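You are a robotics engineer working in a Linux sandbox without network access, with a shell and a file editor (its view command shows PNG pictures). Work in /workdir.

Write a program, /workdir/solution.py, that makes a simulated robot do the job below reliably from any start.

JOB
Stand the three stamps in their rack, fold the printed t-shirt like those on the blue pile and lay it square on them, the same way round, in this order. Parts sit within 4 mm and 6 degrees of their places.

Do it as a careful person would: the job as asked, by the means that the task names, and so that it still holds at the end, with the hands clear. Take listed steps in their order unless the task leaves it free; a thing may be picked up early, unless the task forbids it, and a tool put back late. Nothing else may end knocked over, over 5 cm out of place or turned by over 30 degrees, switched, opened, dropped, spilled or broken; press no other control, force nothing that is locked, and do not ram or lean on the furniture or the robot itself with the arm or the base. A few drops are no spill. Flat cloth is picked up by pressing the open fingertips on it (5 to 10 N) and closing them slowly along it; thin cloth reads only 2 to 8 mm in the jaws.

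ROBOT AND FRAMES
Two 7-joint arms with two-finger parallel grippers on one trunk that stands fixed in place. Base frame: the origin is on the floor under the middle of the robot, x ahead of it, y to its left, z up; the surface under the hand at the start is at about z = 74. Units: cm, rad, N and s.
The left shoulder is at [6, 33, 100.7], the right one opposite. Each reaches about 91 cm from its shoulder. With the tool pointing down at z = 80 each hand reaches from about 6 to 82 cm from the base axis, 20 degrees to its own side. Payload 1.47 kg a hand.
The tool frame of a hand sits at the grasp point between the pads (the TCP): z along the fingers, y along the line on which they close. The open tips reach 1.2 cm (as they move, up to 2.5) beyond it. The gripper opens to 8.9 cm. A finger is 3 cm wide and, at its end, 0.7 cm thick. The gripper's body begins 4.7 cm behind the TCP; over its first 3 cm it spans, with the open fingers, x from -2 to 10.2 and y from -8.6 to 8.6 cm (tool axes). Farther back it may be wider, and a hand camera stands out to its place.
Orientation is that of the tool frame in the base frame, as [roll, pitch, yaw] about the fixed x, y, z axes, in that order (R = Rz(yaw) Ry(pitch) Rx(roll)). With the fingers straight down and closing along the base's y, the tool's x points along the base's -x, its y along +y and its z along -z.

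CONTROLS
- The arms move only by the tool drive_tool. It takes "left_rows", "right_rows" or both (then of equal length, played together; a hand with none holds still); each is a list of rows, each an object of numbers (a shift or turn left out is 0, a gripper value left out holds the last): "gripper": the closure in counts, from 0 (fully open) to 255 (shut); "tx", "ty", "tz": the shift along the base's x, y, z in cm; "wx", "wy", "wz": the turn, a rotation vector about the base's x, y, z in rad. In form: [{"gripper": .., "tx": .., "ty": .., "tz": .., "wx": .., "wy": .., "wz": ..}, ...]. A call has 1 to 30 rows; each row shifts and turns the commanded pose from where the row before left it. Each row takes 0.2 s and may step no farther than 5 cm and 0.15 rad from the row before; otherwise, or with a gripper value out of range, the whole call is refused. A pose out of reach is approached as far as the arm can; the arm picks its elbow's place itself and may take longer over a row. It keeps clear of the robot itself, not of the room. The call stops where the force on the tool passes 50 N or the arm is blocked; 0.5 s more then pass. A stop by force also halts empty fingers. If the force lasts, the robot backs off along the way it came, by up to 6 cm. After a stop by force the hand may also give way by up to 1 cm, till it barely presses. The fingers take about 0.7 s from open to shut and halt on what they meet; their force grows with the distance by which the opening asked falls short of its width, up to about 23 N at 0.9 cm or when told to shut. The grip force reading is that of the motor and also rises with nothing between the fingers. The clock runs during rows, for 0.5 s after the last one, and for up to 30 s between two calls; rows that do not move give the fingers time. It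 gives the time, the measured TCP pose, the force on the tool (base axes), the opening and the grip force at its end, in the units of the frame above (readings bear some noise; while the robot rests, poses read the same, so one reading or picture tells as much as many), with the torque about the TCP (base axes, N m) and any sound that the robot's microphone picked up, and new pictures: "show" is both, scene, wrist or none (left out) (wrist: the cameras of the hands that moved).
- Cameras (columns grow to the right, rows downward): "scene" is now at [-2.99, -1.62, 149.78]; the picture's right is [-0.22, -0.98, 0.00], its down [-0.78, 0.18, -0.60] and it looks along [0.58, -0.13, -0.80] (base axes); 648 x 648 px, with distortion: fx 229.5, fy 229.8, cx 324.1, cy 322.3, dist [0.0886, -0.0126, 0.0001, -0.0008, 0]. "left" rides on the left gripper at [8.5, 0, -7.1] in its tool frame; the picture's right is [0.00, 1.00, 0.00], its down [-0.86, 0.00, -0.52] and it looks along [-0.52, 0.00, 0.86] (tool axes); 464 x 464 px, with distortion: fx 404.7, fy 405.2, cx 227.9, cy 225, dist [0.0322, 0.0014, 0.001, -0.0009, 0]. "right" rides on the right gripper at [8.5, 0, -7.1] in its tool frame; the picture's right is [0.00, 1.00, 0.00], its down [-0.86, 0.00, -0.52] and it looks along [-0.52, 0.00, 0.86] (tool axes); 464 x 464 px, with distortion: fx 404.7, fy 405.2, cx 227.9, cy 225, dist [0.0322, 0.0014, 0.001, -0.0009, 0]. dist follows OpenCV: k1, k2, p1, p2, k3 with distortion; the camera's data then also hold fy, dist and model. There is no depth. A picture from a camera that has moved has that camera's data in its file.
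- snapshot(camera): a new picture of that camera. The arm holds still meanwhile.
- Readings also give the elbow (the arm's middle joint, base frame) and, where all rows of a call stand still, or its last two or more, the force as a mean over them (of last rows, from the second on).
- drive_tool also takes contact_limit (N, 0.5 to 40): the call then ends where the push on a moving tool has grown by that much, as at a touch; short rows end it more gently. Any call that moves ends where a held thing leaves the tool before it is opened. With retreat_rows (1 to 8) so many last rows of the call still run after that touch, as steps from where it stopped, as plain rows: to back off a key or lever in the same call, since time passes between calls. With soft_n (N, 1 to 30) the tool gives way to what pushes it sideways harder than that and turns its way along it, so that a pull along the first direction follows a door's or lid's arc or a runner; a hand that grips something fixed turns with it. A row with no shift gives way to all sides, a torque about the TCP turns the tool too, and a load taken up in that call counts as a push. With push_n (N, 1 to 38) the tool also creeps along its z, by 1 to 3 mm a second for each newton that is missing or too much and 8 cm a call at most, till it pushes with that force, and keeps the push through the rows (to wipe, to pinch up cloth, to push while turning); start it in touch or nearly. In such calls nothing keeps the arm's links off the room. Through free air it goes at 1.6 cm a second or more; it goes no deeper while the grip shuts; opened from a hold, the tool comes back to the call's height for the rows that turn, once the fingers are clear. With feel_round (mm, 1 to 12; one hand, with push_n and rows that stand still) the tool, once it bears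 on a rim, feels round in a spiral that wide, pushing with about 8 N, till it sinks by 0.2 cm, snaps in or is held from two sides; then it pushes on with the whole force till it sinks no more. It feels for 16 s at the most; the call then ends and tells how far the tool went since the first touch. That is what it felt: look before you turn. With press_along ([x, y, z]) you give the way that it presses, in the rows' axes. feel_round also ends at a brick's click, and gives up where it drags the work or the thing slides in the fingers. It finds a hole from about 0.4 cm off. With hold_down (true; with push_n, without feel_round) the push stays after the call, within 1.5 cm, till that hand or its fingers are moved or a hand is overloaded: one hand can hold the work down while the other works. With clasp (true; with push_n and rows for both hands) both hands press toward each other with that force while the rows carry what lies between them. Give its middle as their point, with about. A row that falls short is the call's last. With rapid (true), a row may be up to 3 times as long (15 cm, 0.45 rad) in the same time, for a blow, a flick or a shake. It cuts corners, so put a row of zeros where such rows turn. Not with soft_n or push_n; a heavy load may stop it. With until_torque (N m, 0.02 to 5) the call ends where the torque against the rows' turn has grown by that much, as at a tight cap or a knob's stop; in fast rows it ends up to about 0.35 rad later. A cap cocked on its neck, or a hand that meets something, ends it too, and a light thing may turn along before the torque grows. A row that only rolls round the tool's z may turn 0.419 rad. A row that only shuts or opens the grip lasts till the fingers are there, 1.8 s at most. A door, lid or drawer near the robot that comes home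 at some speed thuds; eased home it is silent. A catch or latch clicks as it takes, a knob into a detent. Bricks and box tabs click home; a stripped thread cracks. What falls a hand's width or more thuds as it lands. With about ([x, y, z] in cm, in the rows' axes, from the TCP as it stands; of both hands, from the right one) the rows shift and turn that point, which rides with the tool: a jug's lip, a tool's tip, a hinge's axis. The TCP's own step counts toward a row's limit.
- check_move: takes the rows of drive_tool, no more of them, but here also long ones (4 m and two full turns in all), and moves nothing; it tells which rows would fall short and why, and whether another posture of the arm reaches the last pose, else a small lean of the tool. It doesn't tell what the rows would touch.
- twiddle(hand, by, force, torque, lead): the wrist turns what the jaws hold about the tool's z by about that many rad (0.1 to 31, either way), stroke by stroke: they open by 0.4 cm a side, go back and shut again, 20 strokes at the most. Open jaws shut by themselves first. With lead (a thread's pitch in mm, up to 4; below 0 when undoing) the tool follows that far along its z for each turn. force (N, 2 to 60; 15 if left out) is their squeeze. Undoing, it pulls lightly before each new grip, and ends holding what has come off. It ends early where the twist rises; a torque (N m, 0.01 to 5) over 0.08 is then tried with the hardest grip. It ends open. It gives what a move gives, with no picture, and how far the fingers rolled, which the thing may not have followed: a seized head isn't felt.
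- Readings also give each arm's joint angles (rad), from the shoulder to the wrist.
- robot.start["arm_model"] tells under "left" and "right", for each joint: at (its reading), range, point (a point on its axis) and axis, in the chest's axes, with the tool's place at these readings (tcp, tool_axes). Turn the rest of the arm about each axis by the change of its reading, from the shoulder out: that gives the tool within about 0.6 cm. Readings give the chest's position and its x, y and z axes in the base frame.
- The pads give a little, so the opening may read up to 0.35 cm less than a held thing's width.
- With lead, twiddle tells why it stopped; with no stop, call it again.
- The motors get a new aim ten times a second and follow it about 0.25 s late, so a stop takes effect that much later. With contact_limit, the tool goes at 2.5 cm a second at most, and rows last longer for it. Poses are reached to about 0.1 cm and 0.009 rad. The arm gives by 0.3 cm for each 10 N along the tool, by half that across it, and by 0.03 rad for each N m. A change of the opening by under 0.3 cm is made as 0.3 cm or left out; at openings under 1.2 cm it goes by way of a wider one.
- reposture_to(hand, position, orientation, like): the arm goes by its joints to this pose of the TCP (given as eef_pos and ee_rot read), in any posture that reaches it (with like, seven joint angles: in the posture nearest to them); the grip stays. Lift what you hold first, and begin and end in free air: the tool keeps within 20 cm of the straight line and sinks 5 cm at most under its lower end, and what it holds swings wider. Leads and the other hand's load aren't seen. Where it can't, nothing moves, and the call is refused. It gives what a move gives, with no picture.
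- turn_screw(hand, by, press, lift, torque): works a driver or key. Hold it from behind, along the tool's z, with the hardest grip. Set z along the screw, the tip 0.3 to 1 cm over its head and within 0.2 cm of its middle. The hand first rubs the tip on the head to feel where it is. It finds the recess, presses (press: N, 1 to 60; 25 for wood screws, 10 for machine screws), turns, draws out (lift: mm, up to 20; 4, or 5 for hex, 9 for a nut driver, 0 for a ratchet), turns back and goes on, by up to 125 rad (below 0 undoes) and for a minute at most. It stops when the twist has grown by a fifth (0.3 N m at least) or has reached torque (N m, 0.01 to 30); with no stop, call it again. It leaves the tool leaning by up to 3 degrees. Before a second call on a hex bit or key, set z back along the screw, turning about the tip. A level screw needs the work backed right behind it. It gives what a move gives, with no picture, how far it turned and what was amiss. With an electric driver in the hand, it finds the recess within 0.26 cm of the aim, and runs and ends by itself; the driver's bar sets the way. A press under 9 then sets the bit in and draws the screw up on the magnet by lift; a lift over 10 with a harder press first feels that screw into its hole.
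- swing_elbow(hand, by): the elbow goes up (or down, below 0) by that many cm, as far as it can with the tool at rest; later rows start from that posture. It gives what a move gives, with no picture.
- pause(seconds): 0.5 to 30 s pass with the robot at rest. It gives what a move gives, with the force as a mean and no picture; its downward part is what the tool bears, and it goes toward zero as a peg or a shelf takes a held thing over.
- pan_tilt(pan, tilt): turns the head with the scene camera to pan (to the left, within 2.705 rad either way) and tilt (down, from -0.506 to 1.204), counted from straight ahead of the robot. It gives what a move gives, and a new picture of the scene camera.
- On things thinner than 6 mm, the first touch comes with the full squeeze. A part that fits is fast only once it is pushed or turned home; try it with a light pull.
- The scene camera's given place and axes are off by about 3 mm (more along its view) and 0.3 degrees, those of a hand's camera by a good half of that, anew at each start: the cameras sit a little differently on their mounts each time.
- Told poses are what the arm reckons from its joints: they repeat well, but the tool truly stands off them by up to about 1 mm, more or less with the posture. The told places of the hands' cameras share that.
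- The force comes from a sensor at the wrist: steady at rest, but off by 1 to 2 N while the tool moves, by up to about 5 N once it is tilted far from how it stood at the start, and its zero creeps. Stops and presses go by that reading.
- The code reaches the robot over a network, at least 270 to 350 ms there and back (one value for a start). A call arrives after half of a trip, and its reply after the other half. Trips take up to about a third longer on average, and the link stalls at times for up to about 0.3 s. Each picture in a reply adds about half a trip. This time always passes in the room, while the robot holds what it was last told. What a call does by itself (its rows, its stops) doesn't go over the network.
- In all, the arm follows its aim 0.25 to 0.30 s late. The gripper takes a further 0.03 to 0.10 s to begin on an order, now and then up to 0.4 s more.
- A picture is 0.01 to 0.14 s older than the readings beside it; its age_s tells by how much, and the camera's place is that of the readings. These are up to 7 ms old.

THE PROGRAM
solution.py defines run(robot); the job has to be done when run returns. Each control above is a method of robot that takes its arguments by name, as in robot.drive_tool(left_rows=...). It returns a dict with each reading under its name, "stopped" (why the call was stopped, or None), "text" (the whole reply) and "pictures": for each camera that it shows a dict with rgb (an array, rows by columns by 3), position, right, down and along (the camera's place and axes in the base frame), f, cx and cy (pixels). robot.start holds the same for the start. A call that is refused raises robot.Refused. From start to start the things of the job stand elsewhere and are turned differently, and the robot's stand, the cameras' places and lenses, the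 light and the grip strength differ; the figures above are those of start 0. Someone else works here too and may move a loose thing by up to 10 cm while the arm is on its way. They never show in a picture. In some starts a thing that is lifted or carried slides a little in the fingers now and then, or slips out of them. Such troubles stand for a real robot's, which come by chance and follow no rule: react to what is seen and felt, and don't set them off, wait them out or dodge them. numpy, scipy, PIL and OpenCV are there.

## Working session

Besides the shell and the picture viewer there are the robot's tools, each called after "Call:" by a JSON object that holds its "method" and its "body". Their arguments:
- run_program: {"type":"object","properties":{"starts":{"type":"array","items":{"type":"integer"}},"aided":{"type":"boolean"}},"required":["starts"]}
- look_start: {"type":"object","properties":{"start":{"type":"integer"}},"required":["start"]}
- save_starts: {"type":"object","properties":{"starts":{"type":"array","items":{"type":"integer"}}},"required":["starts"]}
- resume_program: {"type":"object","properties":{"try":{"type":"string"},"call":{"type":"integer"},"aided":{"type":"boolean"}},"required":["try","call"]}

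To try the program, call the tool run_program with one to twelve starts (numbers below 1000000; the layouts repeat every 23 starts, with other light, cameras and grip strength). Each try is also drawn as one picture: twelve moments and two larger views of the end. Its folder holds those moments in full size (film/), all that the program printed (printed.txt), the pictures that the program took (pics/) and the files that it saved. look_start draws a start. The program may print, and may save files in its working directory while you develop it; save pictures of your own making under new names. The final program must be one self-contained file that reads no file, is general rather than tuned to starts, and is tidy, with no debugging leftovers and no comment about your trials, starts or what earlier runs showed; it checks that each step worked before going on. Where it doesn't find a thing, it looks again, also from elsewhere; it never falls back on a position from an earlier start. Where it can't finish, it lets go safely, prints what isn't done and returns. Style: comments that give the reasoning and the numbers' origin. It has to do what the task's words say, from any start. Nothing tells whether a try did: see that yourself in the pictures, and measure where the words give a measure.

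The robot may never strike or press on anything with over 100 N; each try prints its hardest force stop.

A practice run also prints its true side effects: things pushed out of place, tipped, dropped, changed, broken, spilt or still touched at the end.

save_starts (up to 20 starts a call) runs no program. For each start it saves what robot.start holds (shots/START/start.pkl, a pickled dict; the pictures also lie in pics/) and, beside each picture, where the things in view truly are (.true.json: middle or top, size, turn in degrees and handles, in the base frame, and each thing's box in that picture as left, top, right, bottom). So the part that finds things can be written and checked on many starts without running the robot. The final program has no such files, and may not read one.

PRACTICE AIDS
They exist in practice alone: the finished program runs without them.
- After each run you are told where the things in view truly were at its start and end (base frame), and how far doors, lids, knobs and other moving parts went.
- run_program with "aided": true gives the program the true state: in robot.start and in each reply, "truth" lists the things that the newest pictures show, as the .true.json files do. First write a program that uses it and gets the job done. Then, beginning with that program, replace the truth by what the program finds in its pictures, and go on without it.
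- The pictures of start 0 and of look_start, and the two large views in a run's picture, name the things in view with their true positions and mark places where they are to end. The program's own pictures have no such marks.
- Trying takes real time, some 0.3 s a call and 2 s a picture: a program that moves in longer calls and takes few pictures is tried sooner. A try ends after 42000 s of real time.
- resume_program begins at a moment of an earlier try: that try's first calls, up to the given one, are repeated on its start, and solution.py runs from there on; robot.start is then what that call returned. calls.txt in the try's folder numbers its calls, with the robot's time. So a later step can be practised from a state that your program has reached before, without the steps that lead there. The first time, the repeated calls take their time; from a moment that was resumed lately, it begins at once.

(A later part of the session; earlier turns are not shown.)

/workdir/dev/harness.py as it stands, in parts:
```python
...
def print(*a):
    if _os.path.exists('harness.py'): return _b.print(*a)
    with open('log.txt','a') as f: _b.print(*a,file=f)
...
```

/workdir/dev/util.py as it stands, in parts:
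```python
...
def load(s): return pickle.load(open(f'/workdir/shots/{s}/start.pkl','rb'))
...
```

```bash
cd /workdir/dev && cat p3_see.py && cat harness.py && cat mock.py && cat sh2.py
```

```text
# ----------------------------------------------------------------------- seeing shirts

PRINT_RADIUS = 6.6


class Shirt:
    """A shirt's outline, folded or not, in its own axes: the origin is the middle of the print,
    x runs towards the collar and y across."""

    def __init__(self, plan, shape, print_middle):
        self.whole = not (plan.grown(shape, 0.5) & ~plan.seen).any()
        self.area = shape.sum() / plan.scale ** 2
        self.middle = plan.points[shape].mean(axis=0)
        rim = plan.points[shape & ~ndimage.binary_erosion(shape)]
        self.place = Place(*print_middle, self.axis_of(rim - print_middle))
        self.points, self.rim = self.place.to_own(plan.points[shape]), self.place.to_own(rim)

    @staticmethod
    def axis_of(rim):
        """Hem, seams and folds are straight and square to each other, so along the right axes
        the outline's points heap up at a few values."""
        def heaping(yaw):
            counts = [np.histogram(values, 800, (-40, 40))[0].astype(float)
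                      for values in (rim @ spin([0, 0, yaw]))[:, :2].T]
            return np.sum(ndimage.gaussian_filter1d(counts, 4) ** 2)
        return max(np.arange(0, 90, 0.25), key=heaping)

    def point_collar(self, yaw):
        """Of the four ways that the axes may point, take the one nearest to `yaw`."""
        turn = 90 * round((yaw - self.place.yaw) / 90)
        self.place = self.place._replace(yaw=self.place.yaw + turn)
        self.points, self.rim = (part @ spin([0, 0, turn]) for part in (self.points, self.rim))
        return self

    def span(self, axis, at, breadth=0.5):
        """Where the cloth begins and ends along an axis, at `at` on the other one."""
        values = self.points[np.abs(self.points[:, 1 - axis] - at) < breadth, axis]
        if not len(values):
            raise Trouble("the t-shirt does not have the shape that it should")
        return values.min(), values.max()

    @property
    def box(self):
        """The lowest and the highest x and y."""
        return self.points[:, :2].min(axis=0), self.points[:, :2].max(axis=0)

    @property
    def centre(self):
        """The middle of the box, with the shirt's yaw."""
        return Place(*self.place.to_base((*np.mean(self.box, axis=0), 0)), self.place.yaw)

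    @property
    def size(self):
        return self.box[1] - self.box[0]


def find_shirts(picture, middle, radius, scale):
    """The blue shapes with a print on them that lie at the level of `middle`, largest first."""
    plan = Plan(picture, middle, radius, scale)
    blue = plan.cloth()
    labels, count = ndimage.label(ndimage.binary_opening(blue))
    shirts = []
    for label in range(1, count + 1):
        shape = labels == label
        if shape.sum() < 150 * plan.scale ** 2:  # half the blue of a folded shirt
            continue
        # On a folded shirt the print reaches the fold, so it is no hole in the blue. Take the
        # disc within the blue's hull that holds least blue.
        hull = np.zeros(shape.shape, np.uint8)
        fill_hull(hull, np.argwhere(shape)[:, ::-1])
        dots = (hull > 0) & plan.seen & ~blue
        density = ndimage.gaussian_filter(dots.astype(float), PRINT_RADIUS / 2 * plan.scale)
        if density.max() < 0.45:  # the dots cover three quarters of the print
            continue
        middle = plan.points[np.unravel_index(density.argmax(), density.shape)]
        for _ in range(3):
            disc = np.linalg.norm(plan.points - middle, axis=-1) < PRINT_RADIUS + 1
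            middle = plan.points[disc & dots].mean(axis=0)
        shirts.append(Shirt(plan, ndimage.binary_fill_holes(shape | (disc & (hull > 0))), middle))
    return sorted(shirts, key=lambda shirt: -shirt.area)


import time as _time
_T0=_time.time()
import os as _os, builtins as _b
def print(*a):
    if _os.path.exists('harness.py'): return _b.print(*a)
    with open('log.txt','a') as f: _b.print(*a,file=f)
def _fmt(a):
    if isinstance(a,str): return a
    try: return str(np.round(np.array(a,float),2).tolist())
    except Exception: return str(a)
def note(*a): print('   #',*map(_fmt,a))
class Spy:
    def __init__(s,r): s._r=r; s.start=r.start; s.Refused=r.Refused; s.n=0; s.truth=r.start.get('truth'); s.log=[]
    def __getattr__(s,name):
        f=getattr(s._r,name)
        def g(**k):
            try: L=f(**k)
            except s.Refused as e:
                print('REFUSED',name,e,{a:_fmt(b) for a,b in k.items() if 'rows' not in a}); raise
            s.n+=1
            if L.get('truth'): s.truth=L['truth']
            hs=[h for h in HANDS if h+'_rows' in k or k.get('hand')==h]
            extra=[l for l in L['text'].split('\n') if l.split(':')[0] not in s.start and 'joints allow' not in l and not l.startswith('pictures') and 'mean force' not in l and l!='taken']
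            if 't' in L and 'left_eef_pos' in L:
                print(f"@{s.n} [{L['t']:.0f}|{_time.time()-_T0:.0f}] {name[:5]}",*[f"{h[0]}:{L[h+'_eef_pos']} F{L[h+'_wrist_force']} w{L[h+'_gripper_width']} e{np.round(L[h+'_elbow']).astype(int).tolist()} j{np.round(L[h+'_joint angles'],1).tolist()}" for h in hs],*list(L.get('pictures',{})),'|'.join(extra)[:230])
                s.state={a:b for a,b in L.items() if a not in('pictures','text','truth')}
            else: print(f"@{s.n} {name}",*list(L.get('pictures',{})),'|'.join(extra)[:230])
            for c,p in L.get('pictures',{}).items():
                s.log.append((s.n,c,np.round(p['position'],2).tolist(),getattr(s,'state',None),L.get('truth')))
                import pickle; pickle.dump(s.log,open('log.pkl','wb'))
            return L
        return g
def show_truth(arms):
    for t in arms.robot.truth or []:
        if t['name'].startswith('printed'): print('   T',t['centre'],t['top_z'],t['own_corners'],t['neck'],t['lies_open'],{k:v for k,v in t.items() if k not in('name','box','corners','centre','top_z','own_corners','neck','lies_open')})
def side_views(arms,place,yaws=(90,180,270)):
    for y in yaws:
        try:
            rot=tool(place.yaw+y,12 if y!=180 else -8); aim=place.to_base((4,0,1)); view=rot@[-.52,0,.86]
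            arms.travel('right',Waypoint(aim-34*view-rot@CAMERA_ON_TOOL,rot)); arms.picture('right')
        except Trouble as e: print(e)
# kinematic mock: replays saved pictures to catch plain coding errors in the shirt part
from util import *
import sys,copy
exec(''.join(open(f).read() for f in ('p1_base.py','p2_stamps.py','p3_see.py','p4_fold.py','harness.py','e5.py')))
class Fake:
    class Refused(Exception): pass
    truth=None
    def __init__(s,n): s.start=load(n); s.st={k:v for k,v in s.start.items() if k!='pictures'}; s.worst=0
    def rep(s): return dict(s.st,pictures={},text='',stopped=None)
    def chk(s,h):
        w=Waypoint(np.array(s.st[h+'_eef_pos']),Rotation.from_euler('xyz',s.st[h+'_ee_rot']).as_matrix())
        if stretch(h,w)>63.2 or abs(wrist_roll(h,w))>160: print('   !!',h,w.pos.round(1),round(stretch(h,w),1),round(wrist_roll(h,w)))
    def drive_tool(s,**k):
        for h in HANDS:
            for r in k.get(h+'_rows',[]):
                s.st[h+'_eef_pos']=np.add(s.st[h+'_eef_pos'],[r['tx'],r['ty'],r['tz']])
                s.st[h+'_ee_rot']=(Rotation.from_rotvec([r['wx'],r['wy'],r['wz']])*Rotation.from_euler('xyz',s.st[h+'_ee_rot'])).as_euler('xyz')
                if 'gripper' in r: s.st[h+'_gripper_width']=max(.35,8.9*(1-r['gripper']/255))
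                s.chk(h)
        return s.rep()
    def check_move(s,**k): return {'text':''}
    def reposture_to(s,hand,position,orientation,like): s.st[hand+'_eef_pos']=position; s.st[hand+'_ee_rot']=orientation; s.chk(hand); return s.rep()
    def snapshot(s,camera): return {'pictures':{camera:s.start['pictures'][camera]}}
P=Picture(loadpic(sorted(glob.glob('../runs/006_start16/pics/*right.png'))[-1]),Picture(load(16)['pictures']['right']).table_colour())
FLAT=find_shirts(P,(55,-15,74.4),40,6)[0].point_collar(-90)
def shape(stage):
    s=copy.copy(FLAT); p=s.points
    if stage>=1: p=p[p[:,1]>-9.2]
    if stage>=2: p=p[p[:,1]<9.4]
    if stage>=3: p=p[p[:,0]>-6.3]
    s.points=p; s.rim=p[np.array([len(x) for x in cKDTree(p).query_ball_point(p,0.18)])<5]; return s
SH=[shape(k) for k in range(4)]
for n in map(int,sys.argv[1:]):
    print('start',n); f=Fake(n); set_variant(f.start); arms=Arms(f); T=truth(n); sc=arms.picture('scene'); f.start=load(n); tb=find_table(sc)
    t=[t for t in T if t['name']=='stamp rack'][0]; c=[t for t in T if t['name'].startswith('printed')][0]['centre']
    j=ShirtJob(arms,tb,Place(*t['centre'][:2],74,t['yaw']))
    j.pile=[s for s in find_shirts(sc,(60,-40,77.5),70,2) if s.middle[1]<c[1]-25][0].point_collar(0).centre
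    stage=[0]
    def measure(place,*a,**k):
        caller=sys._getframe(1).f_code.co_name
        if caller.startswith('fold'):
            stage[0]+=1
            if stage[0]==1: place=Place(*place.to_base((0,-4.5,0)),place.yaw)
        s=copy.copy(SH[stage[0]]); s.place=place; return s
    j.measure=measure; j.shirt=measure(Place(c[0]+4.6,c[1],74.4,0)); j.find_both=lambda:None
    try: j.run()
    except Trouble as e: print('TROUBLE',e)
# usage: sh2.py run-number starts(comma) cams from-index to-index(after SHIRT mark) size ncols
import sys,os,re
from util import *
rn=sys.argv[1]; starts=sys.argv[2].split(','); cams=sys.argv[3]; sel=sys.argv[4]; S=int(sys.argv[5]); nc=int(sys.argv[6])
if starts==['all']: starts=[os.path.basename(r).split('start')[1] for r in sorted(glob.glob(f'/workdir/runs/{rn}_start*'))]
ims=[]
for s in starts:
    R,L=runpics(f'{rn}_start{s}')
    txt=open(R+'/log.txt').read()
    n0=int(re.findall(r'@(\d+)',txt.split('SHIRT')[1])[0]) if 'SHIRT' in txt else 0
    L=[l for l in L if l[0]>=n0 and l[1][0] in cams]
    idx=list(range(len(L)))
    idx=eval(f'idx[{sel}]') if ':' in sel else [i for i in map(int,sel.split(','))]
    for i in idx:
        try: n,c,f,st,tr=L[i]
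        except IndexError: ims.append(np.zeros((S,S,3),np.uint8)); continue
        p=loadpic(f); im=p['rgb']
        if c=='scene':
            t=np.array(st['right_eef_pos']); l=np.array(st['left_eef_pos'])
            if l[2]<100 and abs(l[2]-t[2])<1: t=(t+l)/2
            u,v=project(p,np.array([[t[0],t[1],(t[2]+74)/2]]))[0].astype(int); h=75
            im=im[max(0,v-h):v+h,max(0,u-h):u+h]
        im=cv2.resize(im,(S,S),interpolation=cv2.INTER_AREA if im.shape[0]>S else cv2.INTER_CUBIC)
        im=(255*(im/255.)**0.75).astype(np.uint8)
        cv2.putText(im,f'{s}:{i}{c[0]}@{n}',(3,16),0,.5,(255,0,0),2); ims.append(im)
save('/workdir/dev/a.png',grid(ims,min(nc,len(ims)))); print(len(ims))
```

```bash
cd /workdir/dev && cat p2_stamps.py && cat util.py && ls ../runs | tail -30
```

```text
# ----------------------------------------------------------------------- seeing stamps

# Sizes as close hand pictures show them, as boxes (half x, half y, bottom, top) in each
# thing's own axes, whose origin is the middle of its underside.
STAMP_BLOCK = (2.3, 2.0, 0.0, 1.6)
STAMP_HANDLE = (1.0, 1.4, 1.6, 4.6)
STAMP = (STAMP_BLOCK, STAMP_HANDLE)
# Its edges (half x, half y, height, corner): the block's are rounded by about 1.5 mm and the
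# handle's by 4 mm, so they show a little inside the boxes.
STAMP_RINGS = ((2.25, 1.95, 0.03, 0.25), (2.26, 1.96, 1.55, 0.25), (0.92, 1.32, 4.45, 0.45))
RACK = (3.3, 9.6, 0.0, 2.0)
POCKET = (2.4, 2.1, 0.0, 1.0)  # so a stamp has 1 mm of play on each side
POCKET_FLOORS = ((0, -6.2, 1.0), (0, 0, 1.0), (0, 6.2, 1.0))
RIM = TABLE + RACK[3]


def pockets_of(rack):
    return [Place(*floor, rack.yaw) for floor in rack.to_base(POCKET_FLOORS)]


def match_outline(plan, evidence, boxes, near, within):
    """Search turns and places up to `within` from `near` for where a wooden thing's outline
    fits best. `evidence` is 1 on wood, -1 off it and 0 where that is not known. Gives the
    place and the share of the thing's area that agrees, less any wood just around it."""
    best = (None, -1.0)
    allowed = np.linalg.norm(plan.points[..., :2] - near[:2], axis=-1) <= within
    centre = np.round((near - plan.corner)[:2] * plan.scale).astype(int)
    for yaw in range(0, 180, 5):
        inside = plan.silhouette(Place(*plan.to_base(centre)[:2], near[2], yaw), boxes)
        around = plan.grown(inside, 1.0)
        left, top, width, height = cv2.boundingRect(around.astype(np.uint8))
        window = np.s_[top:top + height, left:left + width]
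        anchor = (int(centre[0] - left), int(centre[1] - top))
        agrees, spills = (cv2.filter2D(image, -1, mask[window].astype(np.float32), anchor=anchor,
                                       borderType=cv2.BORDER_CONSTANT)
                          for image, mask in ((evidence, inside),
                                              (np.maximum(evidence, 0), around & ~inside)))
        score = np.where(allowed, (agrees - spills) / inside.sum(), -1)
        cell = np.unravel_index(score.argmax(), score.shape)
        if score[cell] > best[1]:
            best = (Place(*plan.points[cell][:2], near[2], yaw), score[cell])
    return best


def wood_evidence(plan, table):
    known = plan.seen & table.holds(plan.picture.onto_level(plan.points, TABLE))
    return (known * (2.0 * plan.wood() - 1)).astype(np.float32)


def ring(half_x, half_y, z, trim):
    """Edge marks every 1.5 mm along a level rectangle's sides, leaving out `trim` at each
    corner. A mark is two points close together, which give its place and direction."""
    marks = []
    for side in (-1, 1):
        marks += [[(side * half_x, y, z), (side * half_x, y + 0.05, z)]
                  for y in np.arange(trim - half_y, half_y - trim, 0.15)]
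        marks += [[(x, side * half_y, z), (x + 0.05, side * half_y, z)]
                  for x in np.arange(trim - half_x, half_x - trim, 0.15)]
    return np.array(marks)


def hidden_by(picture, points, place, box, margin):
    """Which points have the box, grown by `margin`, between them and the camera."""
    eye = place.to_own(picture.origin)
    rays = place.to_own(points) - eye
    corners = box_corners(*box)
    hits = (np.stack([corners[0] - margin, corners[-1] + margin])[:, None] - eye) / (rays + 1e-9)
    enters, leaves = hits.min(axis=0).max(axis=1), hits.max(axis=0).min(axis=1)
    return (enters < leaves) & (enters < 1)


def stamp_marks(picture, stamp):
    """The stamp's edges that the camera sees."""
    marks = stamp.to_base(np.concatenate([ring(*sizes) for sizes in STAMP_RINGS]))
    return marks[~hidden_by(picture, marks[:, 0], stamp, STAMP_BLOCK, -0.07)
                 & ~hidden_by(picture, marks[:, 0], stamp, STAMP_HANDLE, -0.2)]


def rack_marks(picture, rack, stamps=()):
    """The rack's edges that the camera sees: its top and foot, the pockets' rims and floors."""
    marks = rack.to_base(np.concatenate([ring(*RACK[:2], z, 0.15) for z in RACK[2:]]))
    marks = [marks[~hidden_by(picture, marks[:, 0], rack, RACK, -0.01)]]
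    for pocket in pockets_of(rack):
        floor, rim = (pocket.to_base(ring(*POCKET[:2], z, 0.15)) for z in POCKET[2:])
        at_rim = pocket.to_own(picture.onto_level(floor[:, 0], rim[0, 0, 2]))
        marks += [rim, floor[(np.abs(at_rim[:, :2]) < POCKET[:2]).all(axis=1)]]
    marks = np.concatenate(marks)
    for stamp, box in product(stamps, STAMP):
        marks = marks[~hidden_by(picture, marks[:, 0], stamp, box, 0.25)]
    return marks


def fit_edges(picture, place, marks, slack, turn_slack=0.0):
    """Shift a thing by up to `slack` and turn it by up to `turn_slack` until its edge marks lie
    on the picture's edges. Gives the new place and the edges' mean strength there (0 to 1)."""
    marks = marks[sample(picture.clear, picture.project(marks[:, 0])) > 0.99]
    if len(marks) < 20:
        return place, 0.0
    along = np.diff(picture.project(marks), axis=1)[:, 0]
    along /= np.linalg.norm(along, axis=1, keepdims=True)
    own = place.to_own(marks[:, 0])
    # A first grid of 1.5 pixels cannot step over an edge; two finer ones follow.
    step = 1.5 * np.linalg.norm(place.pos - picture.origin) / picture.focal[0]
    turn_step = np.degrees(step / np.abs(own[:, :2]).max())
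    counts = int(np.ceil(slack / step)), int(np.ceil(turn_slack / turn_step))
    for _ in range(3):
        shifts, turns = (size * np.arange(-count, count + 1)
                         for size, count in zip((step, turn_step), counts))
        shifts = np.array(list(product(shifts, shifts, [0])))
        trials = []
        for turn in turns:
            turned = place._replace(yaw=place.yaw + turn)
            pixels = picture.project(turned.to_base(own) + shifts[:, None])
            strengths = picture.edge_strength(pixels, along).mean(axis=1)
            trials.append((strengths.max(), turned.shifted(shifts[strengths.argmax()])))
        strength, place = max(trials)
        step, turn_step, counts = step / 3, turn_step / 3, (2, 2 if turn_slack else 0)
    return place, strength


def fit_stamp(picture, stamp, slack, turn_slack=0.0):
    return fit_edges(picture, stamp, stamp_marks(picture, stamp), slack, turn_slack)


def spot_rack(picture, table, near, within):
    """The rack's rough place, or None."""
    plan = Plan(picture, (*near[:2], RIM), within + 14, 2 if within > 20 else 4)
    rack, score = match_outline(plan, wood_evidence(plan, table), [RACK],
                                np.array([*near[:2], TABLE]), within)
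    return rack if score > 0.45 else None


def spot_loose_stamps(picture, table, rack):
    """Rough places of stamp-sized pieces of wood outside the rack, the clearest first."""
    plan = Plan(picture, (60, 0, RIM), 65, 3)
    light = plan.of(picture.light)
    # The shirts' print is as red as wood, but much lighter than a stamp (0.9 under the table).
    wood = (wood_evidence(plan, table) > 0) & (light < np.median(light[plan.bare()]) - 0.45)
    wood &= ~plan.grown(plan.silhouette(rack, [RACK]), 1.0)
    for pocket in pockets_of(rack):
        wood &= ~plan.grown(plan.silhouette(pocket, STAMP), 1.0)
    # Jars stand along the wall, beyond any reach with the fingers down.
    wood &= np.min([np.linalg.norm((plan.points - shoulder)[..., :2], axis=-1)
                    for shoulder in SHOULDER.values()], axis=0) < 84
    depth = ndimage.gaussian_filter(ndimage.distance_transform_edt(wood) / plan.scale, 1.0)
    spots = []
    while depth.max() > 1.1 and len(spots) < 5:  # a whole stamp is 2 cm deep
        spots.append(plan.points[np.unravel_index(depth.argmax(), depth.shape)])
        depth[np.linalg.norm(plan.points - spots[-1], axis=-1) < 3.8] = 0
    return spots


def spot_stamp(picture, table, rack, near):
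    """The place of the upright stamp at about `near`, and how well it fits (0 to 1)."""
    plan = Plan(picture, (*near[:2], RIM), 10, 8)
    evidence = wood_evidence(plan, table) * ~plan.grown(plan.silhouette(rack, [RACK]), 0.3)
    stamp, outline = match_outline(plan, evidence, STAMP, np.array([*near[:2], TABLE]), 3.0)
    if outline < 0.4:
        return None, 0.0
    fits = [fit_stamp(picture, stamp._replace(yaw=stamp.yaw + turn), 0.3, 6) for turn in (0, 90)]
    stamp, edges = max(fits, key=lambda fit: fit[1])
    note('spot_stamp', stamp, outline, [f[1] for f in fits])  #DEV
    return stamp, min(outline, edges)


def holds_stamp(picture, pocket):
    """A seated stamp shows its handle's top; the grain of an empty floor scores half that."""
    top = pocket.to_base(ring(*STAMP_RINGS[-1]))
    strength = fit_edges(picture, pocket, top, 0.1)[1]
    note('handle', strength)  #DEV
    return strength > 0.34


# ---------------------------------------------------------------------- placing stamps

class StampJob:
    """Puts the stamps into the rack with the left hand, on whose side they stand."""

    HAND = "left"
    CARRY = 7.6  # a carried stamp's height: 2 cm over the handles of those in the rack

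    def __init__(self, arms, table):
        self.arms, self.table = arms, table
        self.rack = None
        self.filled = []  # indices of the pockets that hold a stamp

    def run(self):
        for _ in range(9):  # three stamps, with two more goes at each
            self.inspect_rack()
            if len(self.filled) == 3:
                return
            stamp = self.find_stamp()
            if stamp is not None:
                self.transfer(stamp)
        self.inspect_rack()
        if len(self.filled) < 3:
            raise Trouble(f"only {len(self.filled)} of the stamps are in the rack")

    def overviews(self):
        """Pictures to search in: first the head's, then the hand's from several places."""
        self.arms.park(self.HAND)
        yield self.arms.picture("scene")
        for back, right in ((22, 35), (22, 55), (22, 18), (40, 35)):
            point = np.array([self.table.front + back, self.table.left - right, TABLE])
            yield self.look_at(point, 45)

    def look_at(self, point, distance, across=None):
        """`across` is the yaw of a thing whose y axis should run across the picture."""
        yaw = bearing(point - SHOULDER[self.HAND]) + 125  # keeps the wrist off its ends
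        if across is not None:
            yaw += wrap(across - yaw, 180)
        return self.arms.look_down(self.HAND, point, distance, yaw)

    def rack_guesses(self):
        if self.rack is not None:
            yield self.rack
        for picture in self.overviews():
            rack = spot_rack(picture, self.table, (60, 15), 50)
            if rack is not None:
                yield rack

    def inspect_rack(self):
        """Measure the rack from close above, and see which pockets are filled."""
        for guess in self.rack_guesses():
            picture = self.look_at(guess.pos, 30, across=guess.yaw)
            rack = spot_rack(picture, self.table, guess, 3.0)
            if rack is None:
                continue
            rack = rack._replace(yaw=guess.yaw + wrap(rack.yaw - guess.yaw, 180))
            stamps = [pockets_of(rack)[index] for index in self.filled]
            rack, fit = fit_edges(picture, rack, rack_marks(picture, rack, stamps), 0.7, 4)
            note('rack', rack, fit)  #DEV
            if fit > 0.4:
                self.rack = rack
                self.filled = [index for index, pocket in enumerate(pockets_of(rack))
                               if holds_stamp(picture, pocket)]
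                return
        raise Trouble("the rack was not found")

    def find_stamp(self):
        for overview in self.overviews():
            for spot in spot_loose_stamps(overview, self.table, self.rack):
                stamp, fit = spot_stamp(self.look_at(spot, 27), self.table, self.rack, spot)
                if fit > 0.42:
                    return stamp
        return None

    @staticmethod
    def grip_on(stamp, turn, lean):
        """The hand's pose on a stamp's handle, the lowest corner of the tips 5 mm over the
        block. The fingers shut along the stamp's y at a `turn` of 0 or 180, else along x."""
        rot = tool(stamp.yaw + turn, lean)
        tips = 0.5 + 1.2 * abs(np.sin(np.radians(lean))) + STAMP_BLOCK[3]
        middle = stamp.pos + (0, 0, tips + 1.1 * np.cos(np.radians(lean)))
        return Waypoint(middle - (tip_length(0) - 1.1) * rot[:, 2], rot)

    def choose_grip(self, stamp, pocket):
        """The grip that reaches both stamp and pocket with the least lean and turning. A far
        place is reached by leaning, and the stamp stays upright if both leans are the same."""
        options = []
        for turn, flip, lean in product(range(0, 360, 90), (0, 180), (0, -12, 12, -22, 20, -35)):
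            ends = (self.grip_on(stamp, turn, lean), self.grip_on(pocket, turn + flip, lean))
            rolls = [wrist_roll(self.HAND, way) for way in ends]
            need = max(stretch(self.HAND, raised(way, height))
                       for way in ends for height in (0, self.CARRY))
            if need < MAX_STRETCH and max(np.abs(rolls)) < 150:
                cost = 5 * abs(lean) + abs(rolls[0] - rolls[1]) + 0.3 * max(np.abs(rolls))
                options.append((cost, turn, flip, lean))
        if not options:
            raise Trouble("a stamp or its pocket is out of reach")
        return min(options)[1:]

    def transfer(self, stamp):
        """One go at bringing a stamp to a pocket. The caller looks at what came of it."""
        # The farthest pocket first: a leaning hand then has no stamp beneath it.
        index = max((index for index in range(3) if index not in self.filled), key=lambda index:
                    np.linalg.norm(pockets_of(self.rack)[index].pos - SHOULDER[self.HAND]))
        turn, flip, lean = self.choose_grip(stamp, pockets_of(self.rack)[index])
        note('grip', index, turn, flip, lean)  #DEV
        handle = 2 * STAMP_HANDLE[1 if turn % 180 == 0 else 0]
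        held = self.pick(stamp, turn, lean, handle)
        if held and not self.insert(held, index, turn + flip, lean) and held.is_held():
            self.set_down(stamp, turn, lean)
        now = self.arms.pose(self.HAND)._replace(opening=handle + 1.4)
        self.arms.move(self.HAND, now, now, raised(now, 4, step=2), raised(now, 12))

    def pick(self, stamp, turn, lean, handle):
        """Shut the fingers on the handle. Gives the held stamp, or None if it is not there."""
        arms, opening = self.arms, handle + 1.8
        arms.travel(self.HAND, drawn_in(self.HAND, raised(self.grip_on(stamp, turn, lean), 11)))
        above = raised(self.grip_on(stamp, turn, lean), self.CARRY, step=1.5)
        arms.move(self.HAND, above._replace(opening=opening), above, show="wrist")
        # The rack will be seen from this same height, so the camera's own error cancels.
        stamp, fit = fit_stamp(arms.picture(self.HAND), stamp, 0.6, 4)
        note('pick', stamp, fit)  #DEV
        if fit < 0.42:
            return None
        grip = self.grip_on(stamp, turn, lean)
        if not arms.move(self.HAND, raised(grip, 3.5), grip, contact_limit=5, show="wrist"):
            return None
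        # Someone may have moved it meanwhile.
        if fit_stamp(arms.picture(self.HAND), stamp, 0.2)[1] < 0.35:
            return None
        arms.move(self.HAND, *[arms.pose(self.HAND)._replace(opening=width)
                               for width in (handle + 0.6, handle - 0.2, 0, 0)], show="wrist")
        if abs(arms.opening(self.HAND) - handle) > 0.35:
            return None
        # Shutting has moved the stamp to the middle between the fingers, and only that way.
        picture, across = arms.picture(self.HAND), grip.rot[:, 1]
        centred, _ = fit_stamp(picture, stamp, 0.5)
        held = HeldStamp(arms, self.HAND, picture,
                         stamp.shifted((centred.pos - stamp.pos) @ across * across))
        note('held', held.offset, (centred.pos - stamp.pos) @ grip.rot, _)  #DEV
        return held

    def carry_to(self, goal):
        """Carry at a level by rows, turning the way round that the wrist allows."""
        start = self.arms.pose(self.HAND)
        turn = bearing(goal.rot[:, 1]) - bearing(start.rot[:, 1])
        by_wrist = MIRROR[self.HAND] * (wrist_roll(self.HAND, start) - wrist_roll(self.HAND, goal))
        turn = by_wrist + wrap(turn - by_wrist)
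        lifted = raised(start, goal.pos[2] - start.pos[2], step=1.5)
        path = [Waypoint(lifted.pos + share * (goal.pos - lifted.pos),
                         spin([0, 0, (share - 1) * turn]) @ goal.rot, step=2.5)
                for share in (1 / 3, 2 / 3, 1)]
        return self.arms.move(self.HAND, lifted, *path, path[-1], show="wrist")

    def insert(self, held, index, turn, lean):
        """Bring the held stamp down into a pocket. False if it is not seated."""
        arms = self.arms
        # Of the four corners to lead with, first those that the arm reaches best.
        corners = sorted(product((-1, 1), (-1, 1), [0]), key=lambda corner: stretch(
            self.HAND, self.way_in(self.grip_on(pockets_of(self.rack)[index], turn, lean),
                                   pockets_of(self.rack)[index], corner)[0]))
        for corner in corners[:2]:
            pockets = pockets_of(self.rack)
            above = self.grip_on(pockets[index]._replace(z=TABLE + self.CARRY), turn, lean)
            arrived = self.carry_to(above)
            picture = arms.picture(self.HAND)
            if not arrived or not held.is_held() or held.has_slid(picture):
                return False
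            marks = rack_marks(picture, self.rack, [held.place()] + [pockets[i] for i in self.filled])
            marks = marks[np.linalg.norm(marks[:, 0] - pockets[index].pos, axis=1) < 8]
            pocket, fit = fit_edges(picture, pockets[index], marks, 0.8)
            note('pocket', pocket.pos - pockets[index].pos, fit)  #DEV
            if fit < 0.42:
                return False
            arms.move(self.HAND, *self.way_in(held.pose_for(pocket), pocket, corner), contact_limit=6, show="wrist")
            note('down', held.place().z - pocket.z, corner)  #DEV
            if not held.is_held():
                return False
            if arms.reading["stopped"] and held.place().z < pocket.z + 0.35:
                return True
        return False

    @staticmethod
    def way_in(seated, pocket, corner):
        """The hand's path to its pose `seated`. The play is no more than the arm's own error,
        so the stamp goes in corner first: tilted, it dips that corner in well clear of the
        walls, slides it into the pocket's corner, comes upright about it and sinks."""
        pivot = pocket.to_base(np.multiply(corner, STAMP_BLOCK[:3]))
        axis = np.cross((0, 0, 1), spin([0, 0, pocket.yaw]) @ corner)

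        def way(slope, from_walls, depth, step):
            turn = spin(slope * axis)
            target = pocket.to_base(np.multiply(corner, np.subtract(POCKET[:3], from_walls))
                                    + (0, 0, POCKET[3] - depth))
            return Waypoint(target + turn @ (seated.pos - pivot), turn @ seated.rot, step=step)

        # With a slope of 9 degrees and that corner 3.5 mm deep, the other corners stay 2.5 mm
        # over the rim. Each waypoint comes twice, as the arm would cut the corners otherwise.
        ways = (way(9, 0.55, -0.5, 1.5), way(9, 0.55, 0.35, 0.4), way(9, -0.05, 0.35, 0.3),
                way(0, -0.03, 0.35, 0.25), way(0, 0.02, 1.4, 0.25))
        return [way for way in ways for _ in range(2)]

    def set_down(self, stamp, turn, lean):
        """Stand the held stamp on bare table, as near as may be to where it came from."""
        plan = Plan(self.arms.picture("scene"), stamp.pos, 25, 2)
        free = plan.points[~plan.grown(~(plan.bare() & self.table.holds(plan.points)), 5)]
        for spot in sorted(free, key=lambda spot: np.linalg.norm(spot - stamp.pos)):
            if stretch(self.HAND, self.grip_on(Place(*spot, stamp.yaw), turn, lean)) < MAX_STRETCH - 1:
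                stamp = Place(*spot, stamp.yaw)
                break
        grip = self.grip_on(stamp, turn, lean)
        self.carry_to(raised(grip, self.CARRY))
        self.arms.move(self.HAND, raised(grip, -0.5, step=0.4), contact_limit=4)


class HeldStamp:
    """A stamp that rides with the hand."""

    def __init__(self, arms, hand, picture, stamp):
        self.arms, self.hand = arms, hand
        pose = arms.pose(hand)
        self.opening = arms.opening(hand)
        self.offset = (stamp.pos - pose.pos) @ pose.rot
        # The flat pads have squared the stamp to the fingers.
        self.turn = 90 * round((stamp.yaw - bearing(pose.rot[:, 1])) / 90)
        shape = np.zeros(picture.light.shape, np.uint8)
        for box in STAMP:
            fill_hull(shape, picture.project(stamp.to_base(box_corners(*box))))
        shape = (ndimage.binary_dilation(shape, iterations=3)
                 & ndimage.binary_erosion(picture.clear, iterations=4))
        self.pixels = np.argwhere(shape)[:, ::-1].astype(float)
        self.edges = self.level_edges(picture, 0)

    def level_edges(self, picture, rows):
        return picture.edge_strength(self.pixels + (0, rows), np.array([[1.0, 0.0]]))

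    def has_slid(self, picture):
        """The camera rides with the stamp, so its edges must stay put; 2 pixels are 1 mm."""
        shift = max(range(-50, 51), key=lambda rows:
                    np.corrcoef(self.edges, self.level_edges(picture, rows))[0, 1])
        note('slid', shift)  #DEV
        return abs(shift) > 2

    def is_held(self):
        return abs(self.arms.opening(self.hand) - self.opening) < 0.4

    def place(self):
        pose = self.arms.pose(self.hand)
        return Place(*(pose.pos + pose.rot @ self.offset), bearing(pose.rot[:, 1]) + self.turn)

    def pose_for(self, goal):
        """The hand's pose that has the stamp at `goal`, or half a turn from it."""
        pose, now = self.arms.pose(self.hand), self.place()
        turn = spin([0, 0, wrap(goal.yaw - now.yaw, 180)])
        return Waypoint(goal.pos + turn @ (pose.pos - now.pos), turn @ pose.rot)
import numpy as np, cv2, pickle, json, glob
def load(s): return pickle.load(open(f'/workdir/shots/{s}/start.pkl','rb'))
def truth(s):
    T={}
    out=[]
    for c in ['scene','left','right']:
        for t in json.load(open(f'/workdir/shots/{s}/pics/000_{c}.true.json'))['things']:
            k=(t['name'],tuple(t['centre']))
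            if k not in T: T[k]=t
    return list(T.values())
def loadpic(path):
    p=json.load(open(path.replace('.png','.json')))
    p={k:(np.array(v) if isinstance(v,list) else v) for k,v in p.items()}
    p['rgb']=cv2.imread(path)[:,:,::-1].copy()
    return p
def project(p,P):
    P=np.asarray(P,float)-p['position']
    z=P@p['along']; x=P@p['right']/z; y=P@p['down']/z
    k1,k2,p1,p2,k3=p['dist']; r2=x*x+y*y
    g=1+k1*r2+k2*r2*r2+k3*r2**3
    xd=x*g+2*p1*x*y+p2*(r2+2*x*x); yd=y*g+p1*(r2+2*y*y)+2*p2*x*y
    uv=np.stack([p['f']*xd+p['cx'],p['fy']*yd+p['cy']],-1)
    uv[(z<=0)|(r2>4)]=-1000
    return uv
def ortho(p,x0,x1,y0,y1,z,s):
    xs=x1-(np.arange(int((x1-x0)*s))+.5)/s; ys=y1-(np.arange(int((y1-y0)*s))+.5)/s
    X,Y=np.meshgrid(xs,ys,indexing='ij')
    uv=project(p,np.stack([X,Y,np.full_like(X,z)],-1)).astype(np.float32)
    return cv2.remap(p['rgb'],uv[...,0],uv[...,1],cv2.INTER_CUBIC)
def save(n,im): cv2.imwrite(n,np.ascontiguousarray(im[:,:,::-1]) if im.ndim==3 else im)
def grid(ims,n):
    ims=list(ims)
    while len(ims)%n: ims.append(np.zeros_like(ims[0]))
    return np.vstack([np.hstack(ims[i:i+n]) for i in range(0,len(ims),n)])
def runpics(run):
    """[(call no, camera, pic dict, state, truth)]"""
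    R=glob.glob(f'/workdir/runs/{run}')[0]
    log=pickle.load(open(R+'/log.pkl','rb')); out=[]
    fs={c:[f for f in sorted(glob.glob(R+f'/pics/*_{c}.png')) if '/000_' not in f] for c in ('left','right','scene')}
    for n,c,pos,st,tr in log: out.append((n,c,fs[c].pop(0),st,tr))
    return R,out
007_start5
008_start1
008_start10
008_start13
008_start14
008_start17
008_start2
008_start3
008_start4
008_start6
008_start7
008_start8
008_start9
009_start0
009_start1
009_start10
009_start11
009_start13
009_start14
009_start2
009_start3
009_start5
009_start7
009_start8
009_start9
010_start1
011_start0
011_start1
011_start13
011_start14
```

View /workdir/start0/pics/000_scene.png

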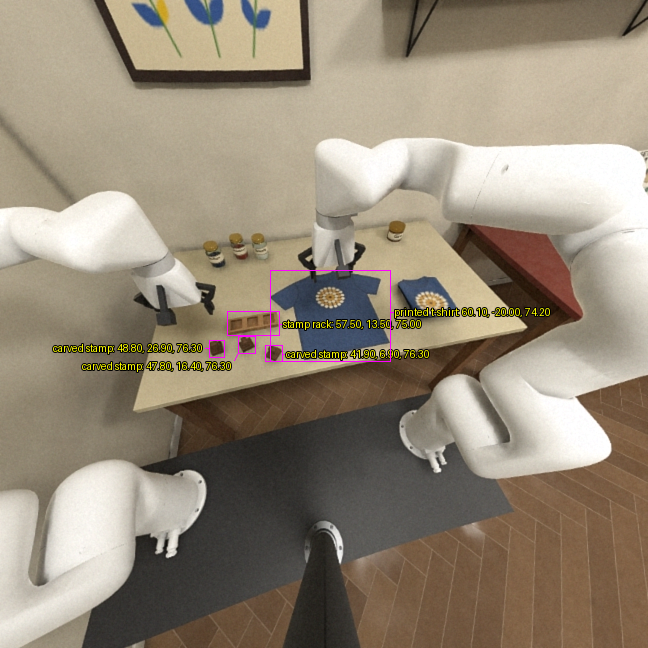

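```bash
cd /workdir/dev && python3 -c "
import pickle,numpy as np
for l in pickle.load(open('layouts.pkl','rb')): print(l[0], np.round(l[1],1), np.round(l[2],1), np.round(l[3],0), np.round(l[4],0))
"; cat ../shots/0/pics/*scene.true.json | head -150
```

```text
0 37 -20.0 [ 58.  14. 180.] [ 54. -58.  -2.]
1 32 -15.0 [ 43.  39. 146.] [ 51. -53.  -4.]
2 42 -15.0 [  74.   24. -161.] [ 55. -48.  -6.]
3 42 -15.0 [  66.   22. -172.] [ 62. -53.  -4.]
4 42 -25.0 [  66.   29. -174.] [ 59. -66.  13.]
5 42 -10.0 [73. 29. 97.] [ 55. -43.  -9.]
6 42 -20.0 [  71.   27. -111.] [ 59. -58.  -3.]
7 37 -30.0 [ 55.  12. -85.] [ 53. -67. -11.]
8 32 -20.0 [ 46.  27. -86.] [ 46. -55.  -2.]
9 42 -20.0 [62. 24. 95.] [ 54. -57.  12.]
10 37 -15.0 [59. 32. 93.] [ 49. -53.   4.]
11 47 -30.0 [74. 19. 53.] [ 70. -68.  -6.]
12 47 -30.0 [ 61.  20. -86.] [ 68. -69.  -3.]
13 37 -30.0 [ 68.  11. -88.] [ 52. -71.  26.]
14 47 -30.0 [ 63.  20. 112.] [ 58. -67.   4.]
15 32 -10.0 [  61.   37. -164.] [ 43. -49.  14.]
16 37 -20.0 [69. 18. 54.] [ 50. -61.  15.]
17 42 -10.0 [64. 29. -5.] [ 56. -46.  11.]
18 37 -25.0 [  69.   17. -102.] [ 57. -64. -13.]
19 47 -25.0 [ 60.  29. 131.] [ 66. -64. -12.]
20 37 -10.0 [66. 32. 27.] [ 63. -48. -14.]
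21 37 -20.0 [  60.   25. -109.] [ 52. -56.   4.]
22 37 -20.0 [ 63.  27. -74.] [ 61. -59.   0.]
{"time_s": 0.0, "things": [{"name": "stamp rack", "centre": [57.5, 13.5, 75.0], "size": [6.6, 19.2, 2.0], "yaw": 180.0, "tilt": 0, "foot_top_z": [74.0, 76.0], "box": [227, 311, 279, 335]}, {"name": "carved stamp", "centre": [41.9, 6.9, 76.3], "size": [4.6, 4.0, 4.6], "yaw": 143.0, "tilt": 0, "foot_top_z": [74.0, 78.6], "box": [265, 345, 282, 361]}, {"name": "carved stamp", "centre": [48.8, 26.9, 76.3], "size": [4.6, 4.0, 4.6], "yaw": -168.0, "tilt": 0, "foot_top_z": [74.0, 78.6], "box": [209, 340, 224, 357]}, {"name": "carved stamp", "centre": [47.8, 16.4, 76.3], "size": [4.6, 4.0, 4.6], "yaw": 112.0, "tilt": 0, "foot_top_z": [74.0, 78.6], "box": [238, 336, 255, 353]}, {"name": "printed t-shirt", "centre": [60.1, -20.0, 74.2], "corners": [[71.6, 5.2, 74.3], [37.0, -3.3, 74.2], [37.0, -36.6, 74.2], [71.6, -45.2, 74.3]], "top_z": 74.8, "own_corners": [[37.0, -3.3, 74.2], [37.0, -36.6, 74.2], [71.6, -45.2, 74.3], [71.6, 5.2, 74.3]], "lies_open": 1.0, "neck": [80.4, -20.0, 74.2], "box": [270, 270, 390, 361]}]}
```

```bash
cd /workdir/dev && ls ../runs && ls ../runs/009_start1 ../runs/009_start1/pics | head -80 && python3 sh2.py 009 1,8 slr : 256 8
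```

```text
002_start1
004_start0
005_start15
006_start12
006_start16
007_start11
007_start12
007_start16
007_start5
008_start1
008_start10
008_start13
008_start14
008_start17
008_start2
008_start3
008_start4
008_start6
008_start7
008_start8
008_start9
009_start0
009_start1
009_start10
009_start11
009_start13
009_start14
009_start2
009_start3
009_start5
009_start7
009_start8
009_start9
010_start1
011_start0
011_start1
011_start13
011_start14
../runs/009_start1:
calls.txt
film
film.png
log.pkl
log.txt
pics
printed.txt
solution.py

../runs/009_start1/pics:
000_left.json
000_left.png
000_right.json
000_right.png
000_scene.json
000_scene.png
004_scene.json
004_scene.png
005_scene.json
005_scene.png
007_left.json
007_left.png
010_scene.json
010_scene.png
012_left.json
012_left.png
015_left.json
015_left.png
016_left.json
016_left.png
018_left.json
018_left.png
019_left.json
019_left.png
021_left.json
021_left.png
026_left.json
026_left.png
028_scene.json
028_scene.png
030_left.json
030_left.png
033_left.json
033_left.png
034_left.json
034_left.png
039_left.json
039_left.png
041_scene.json
041_scene.png
043_left.json
043_left.png
046_left.json
046_left.png
047_left.json
047_left.png
049_left.json
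049_left.png
050_left.json
050_left.png
052_left.json
052_left.png
057_left.json
057_left.png
059_scene.json
059_scene.png
061_left.json
061_left.png
063_left.json
063_left.png
065_left.json
065_left.png
066_left.json
066_left.png
068_left.json
068_left.png
069_left.json
069_left.png
073_left.json
89
```

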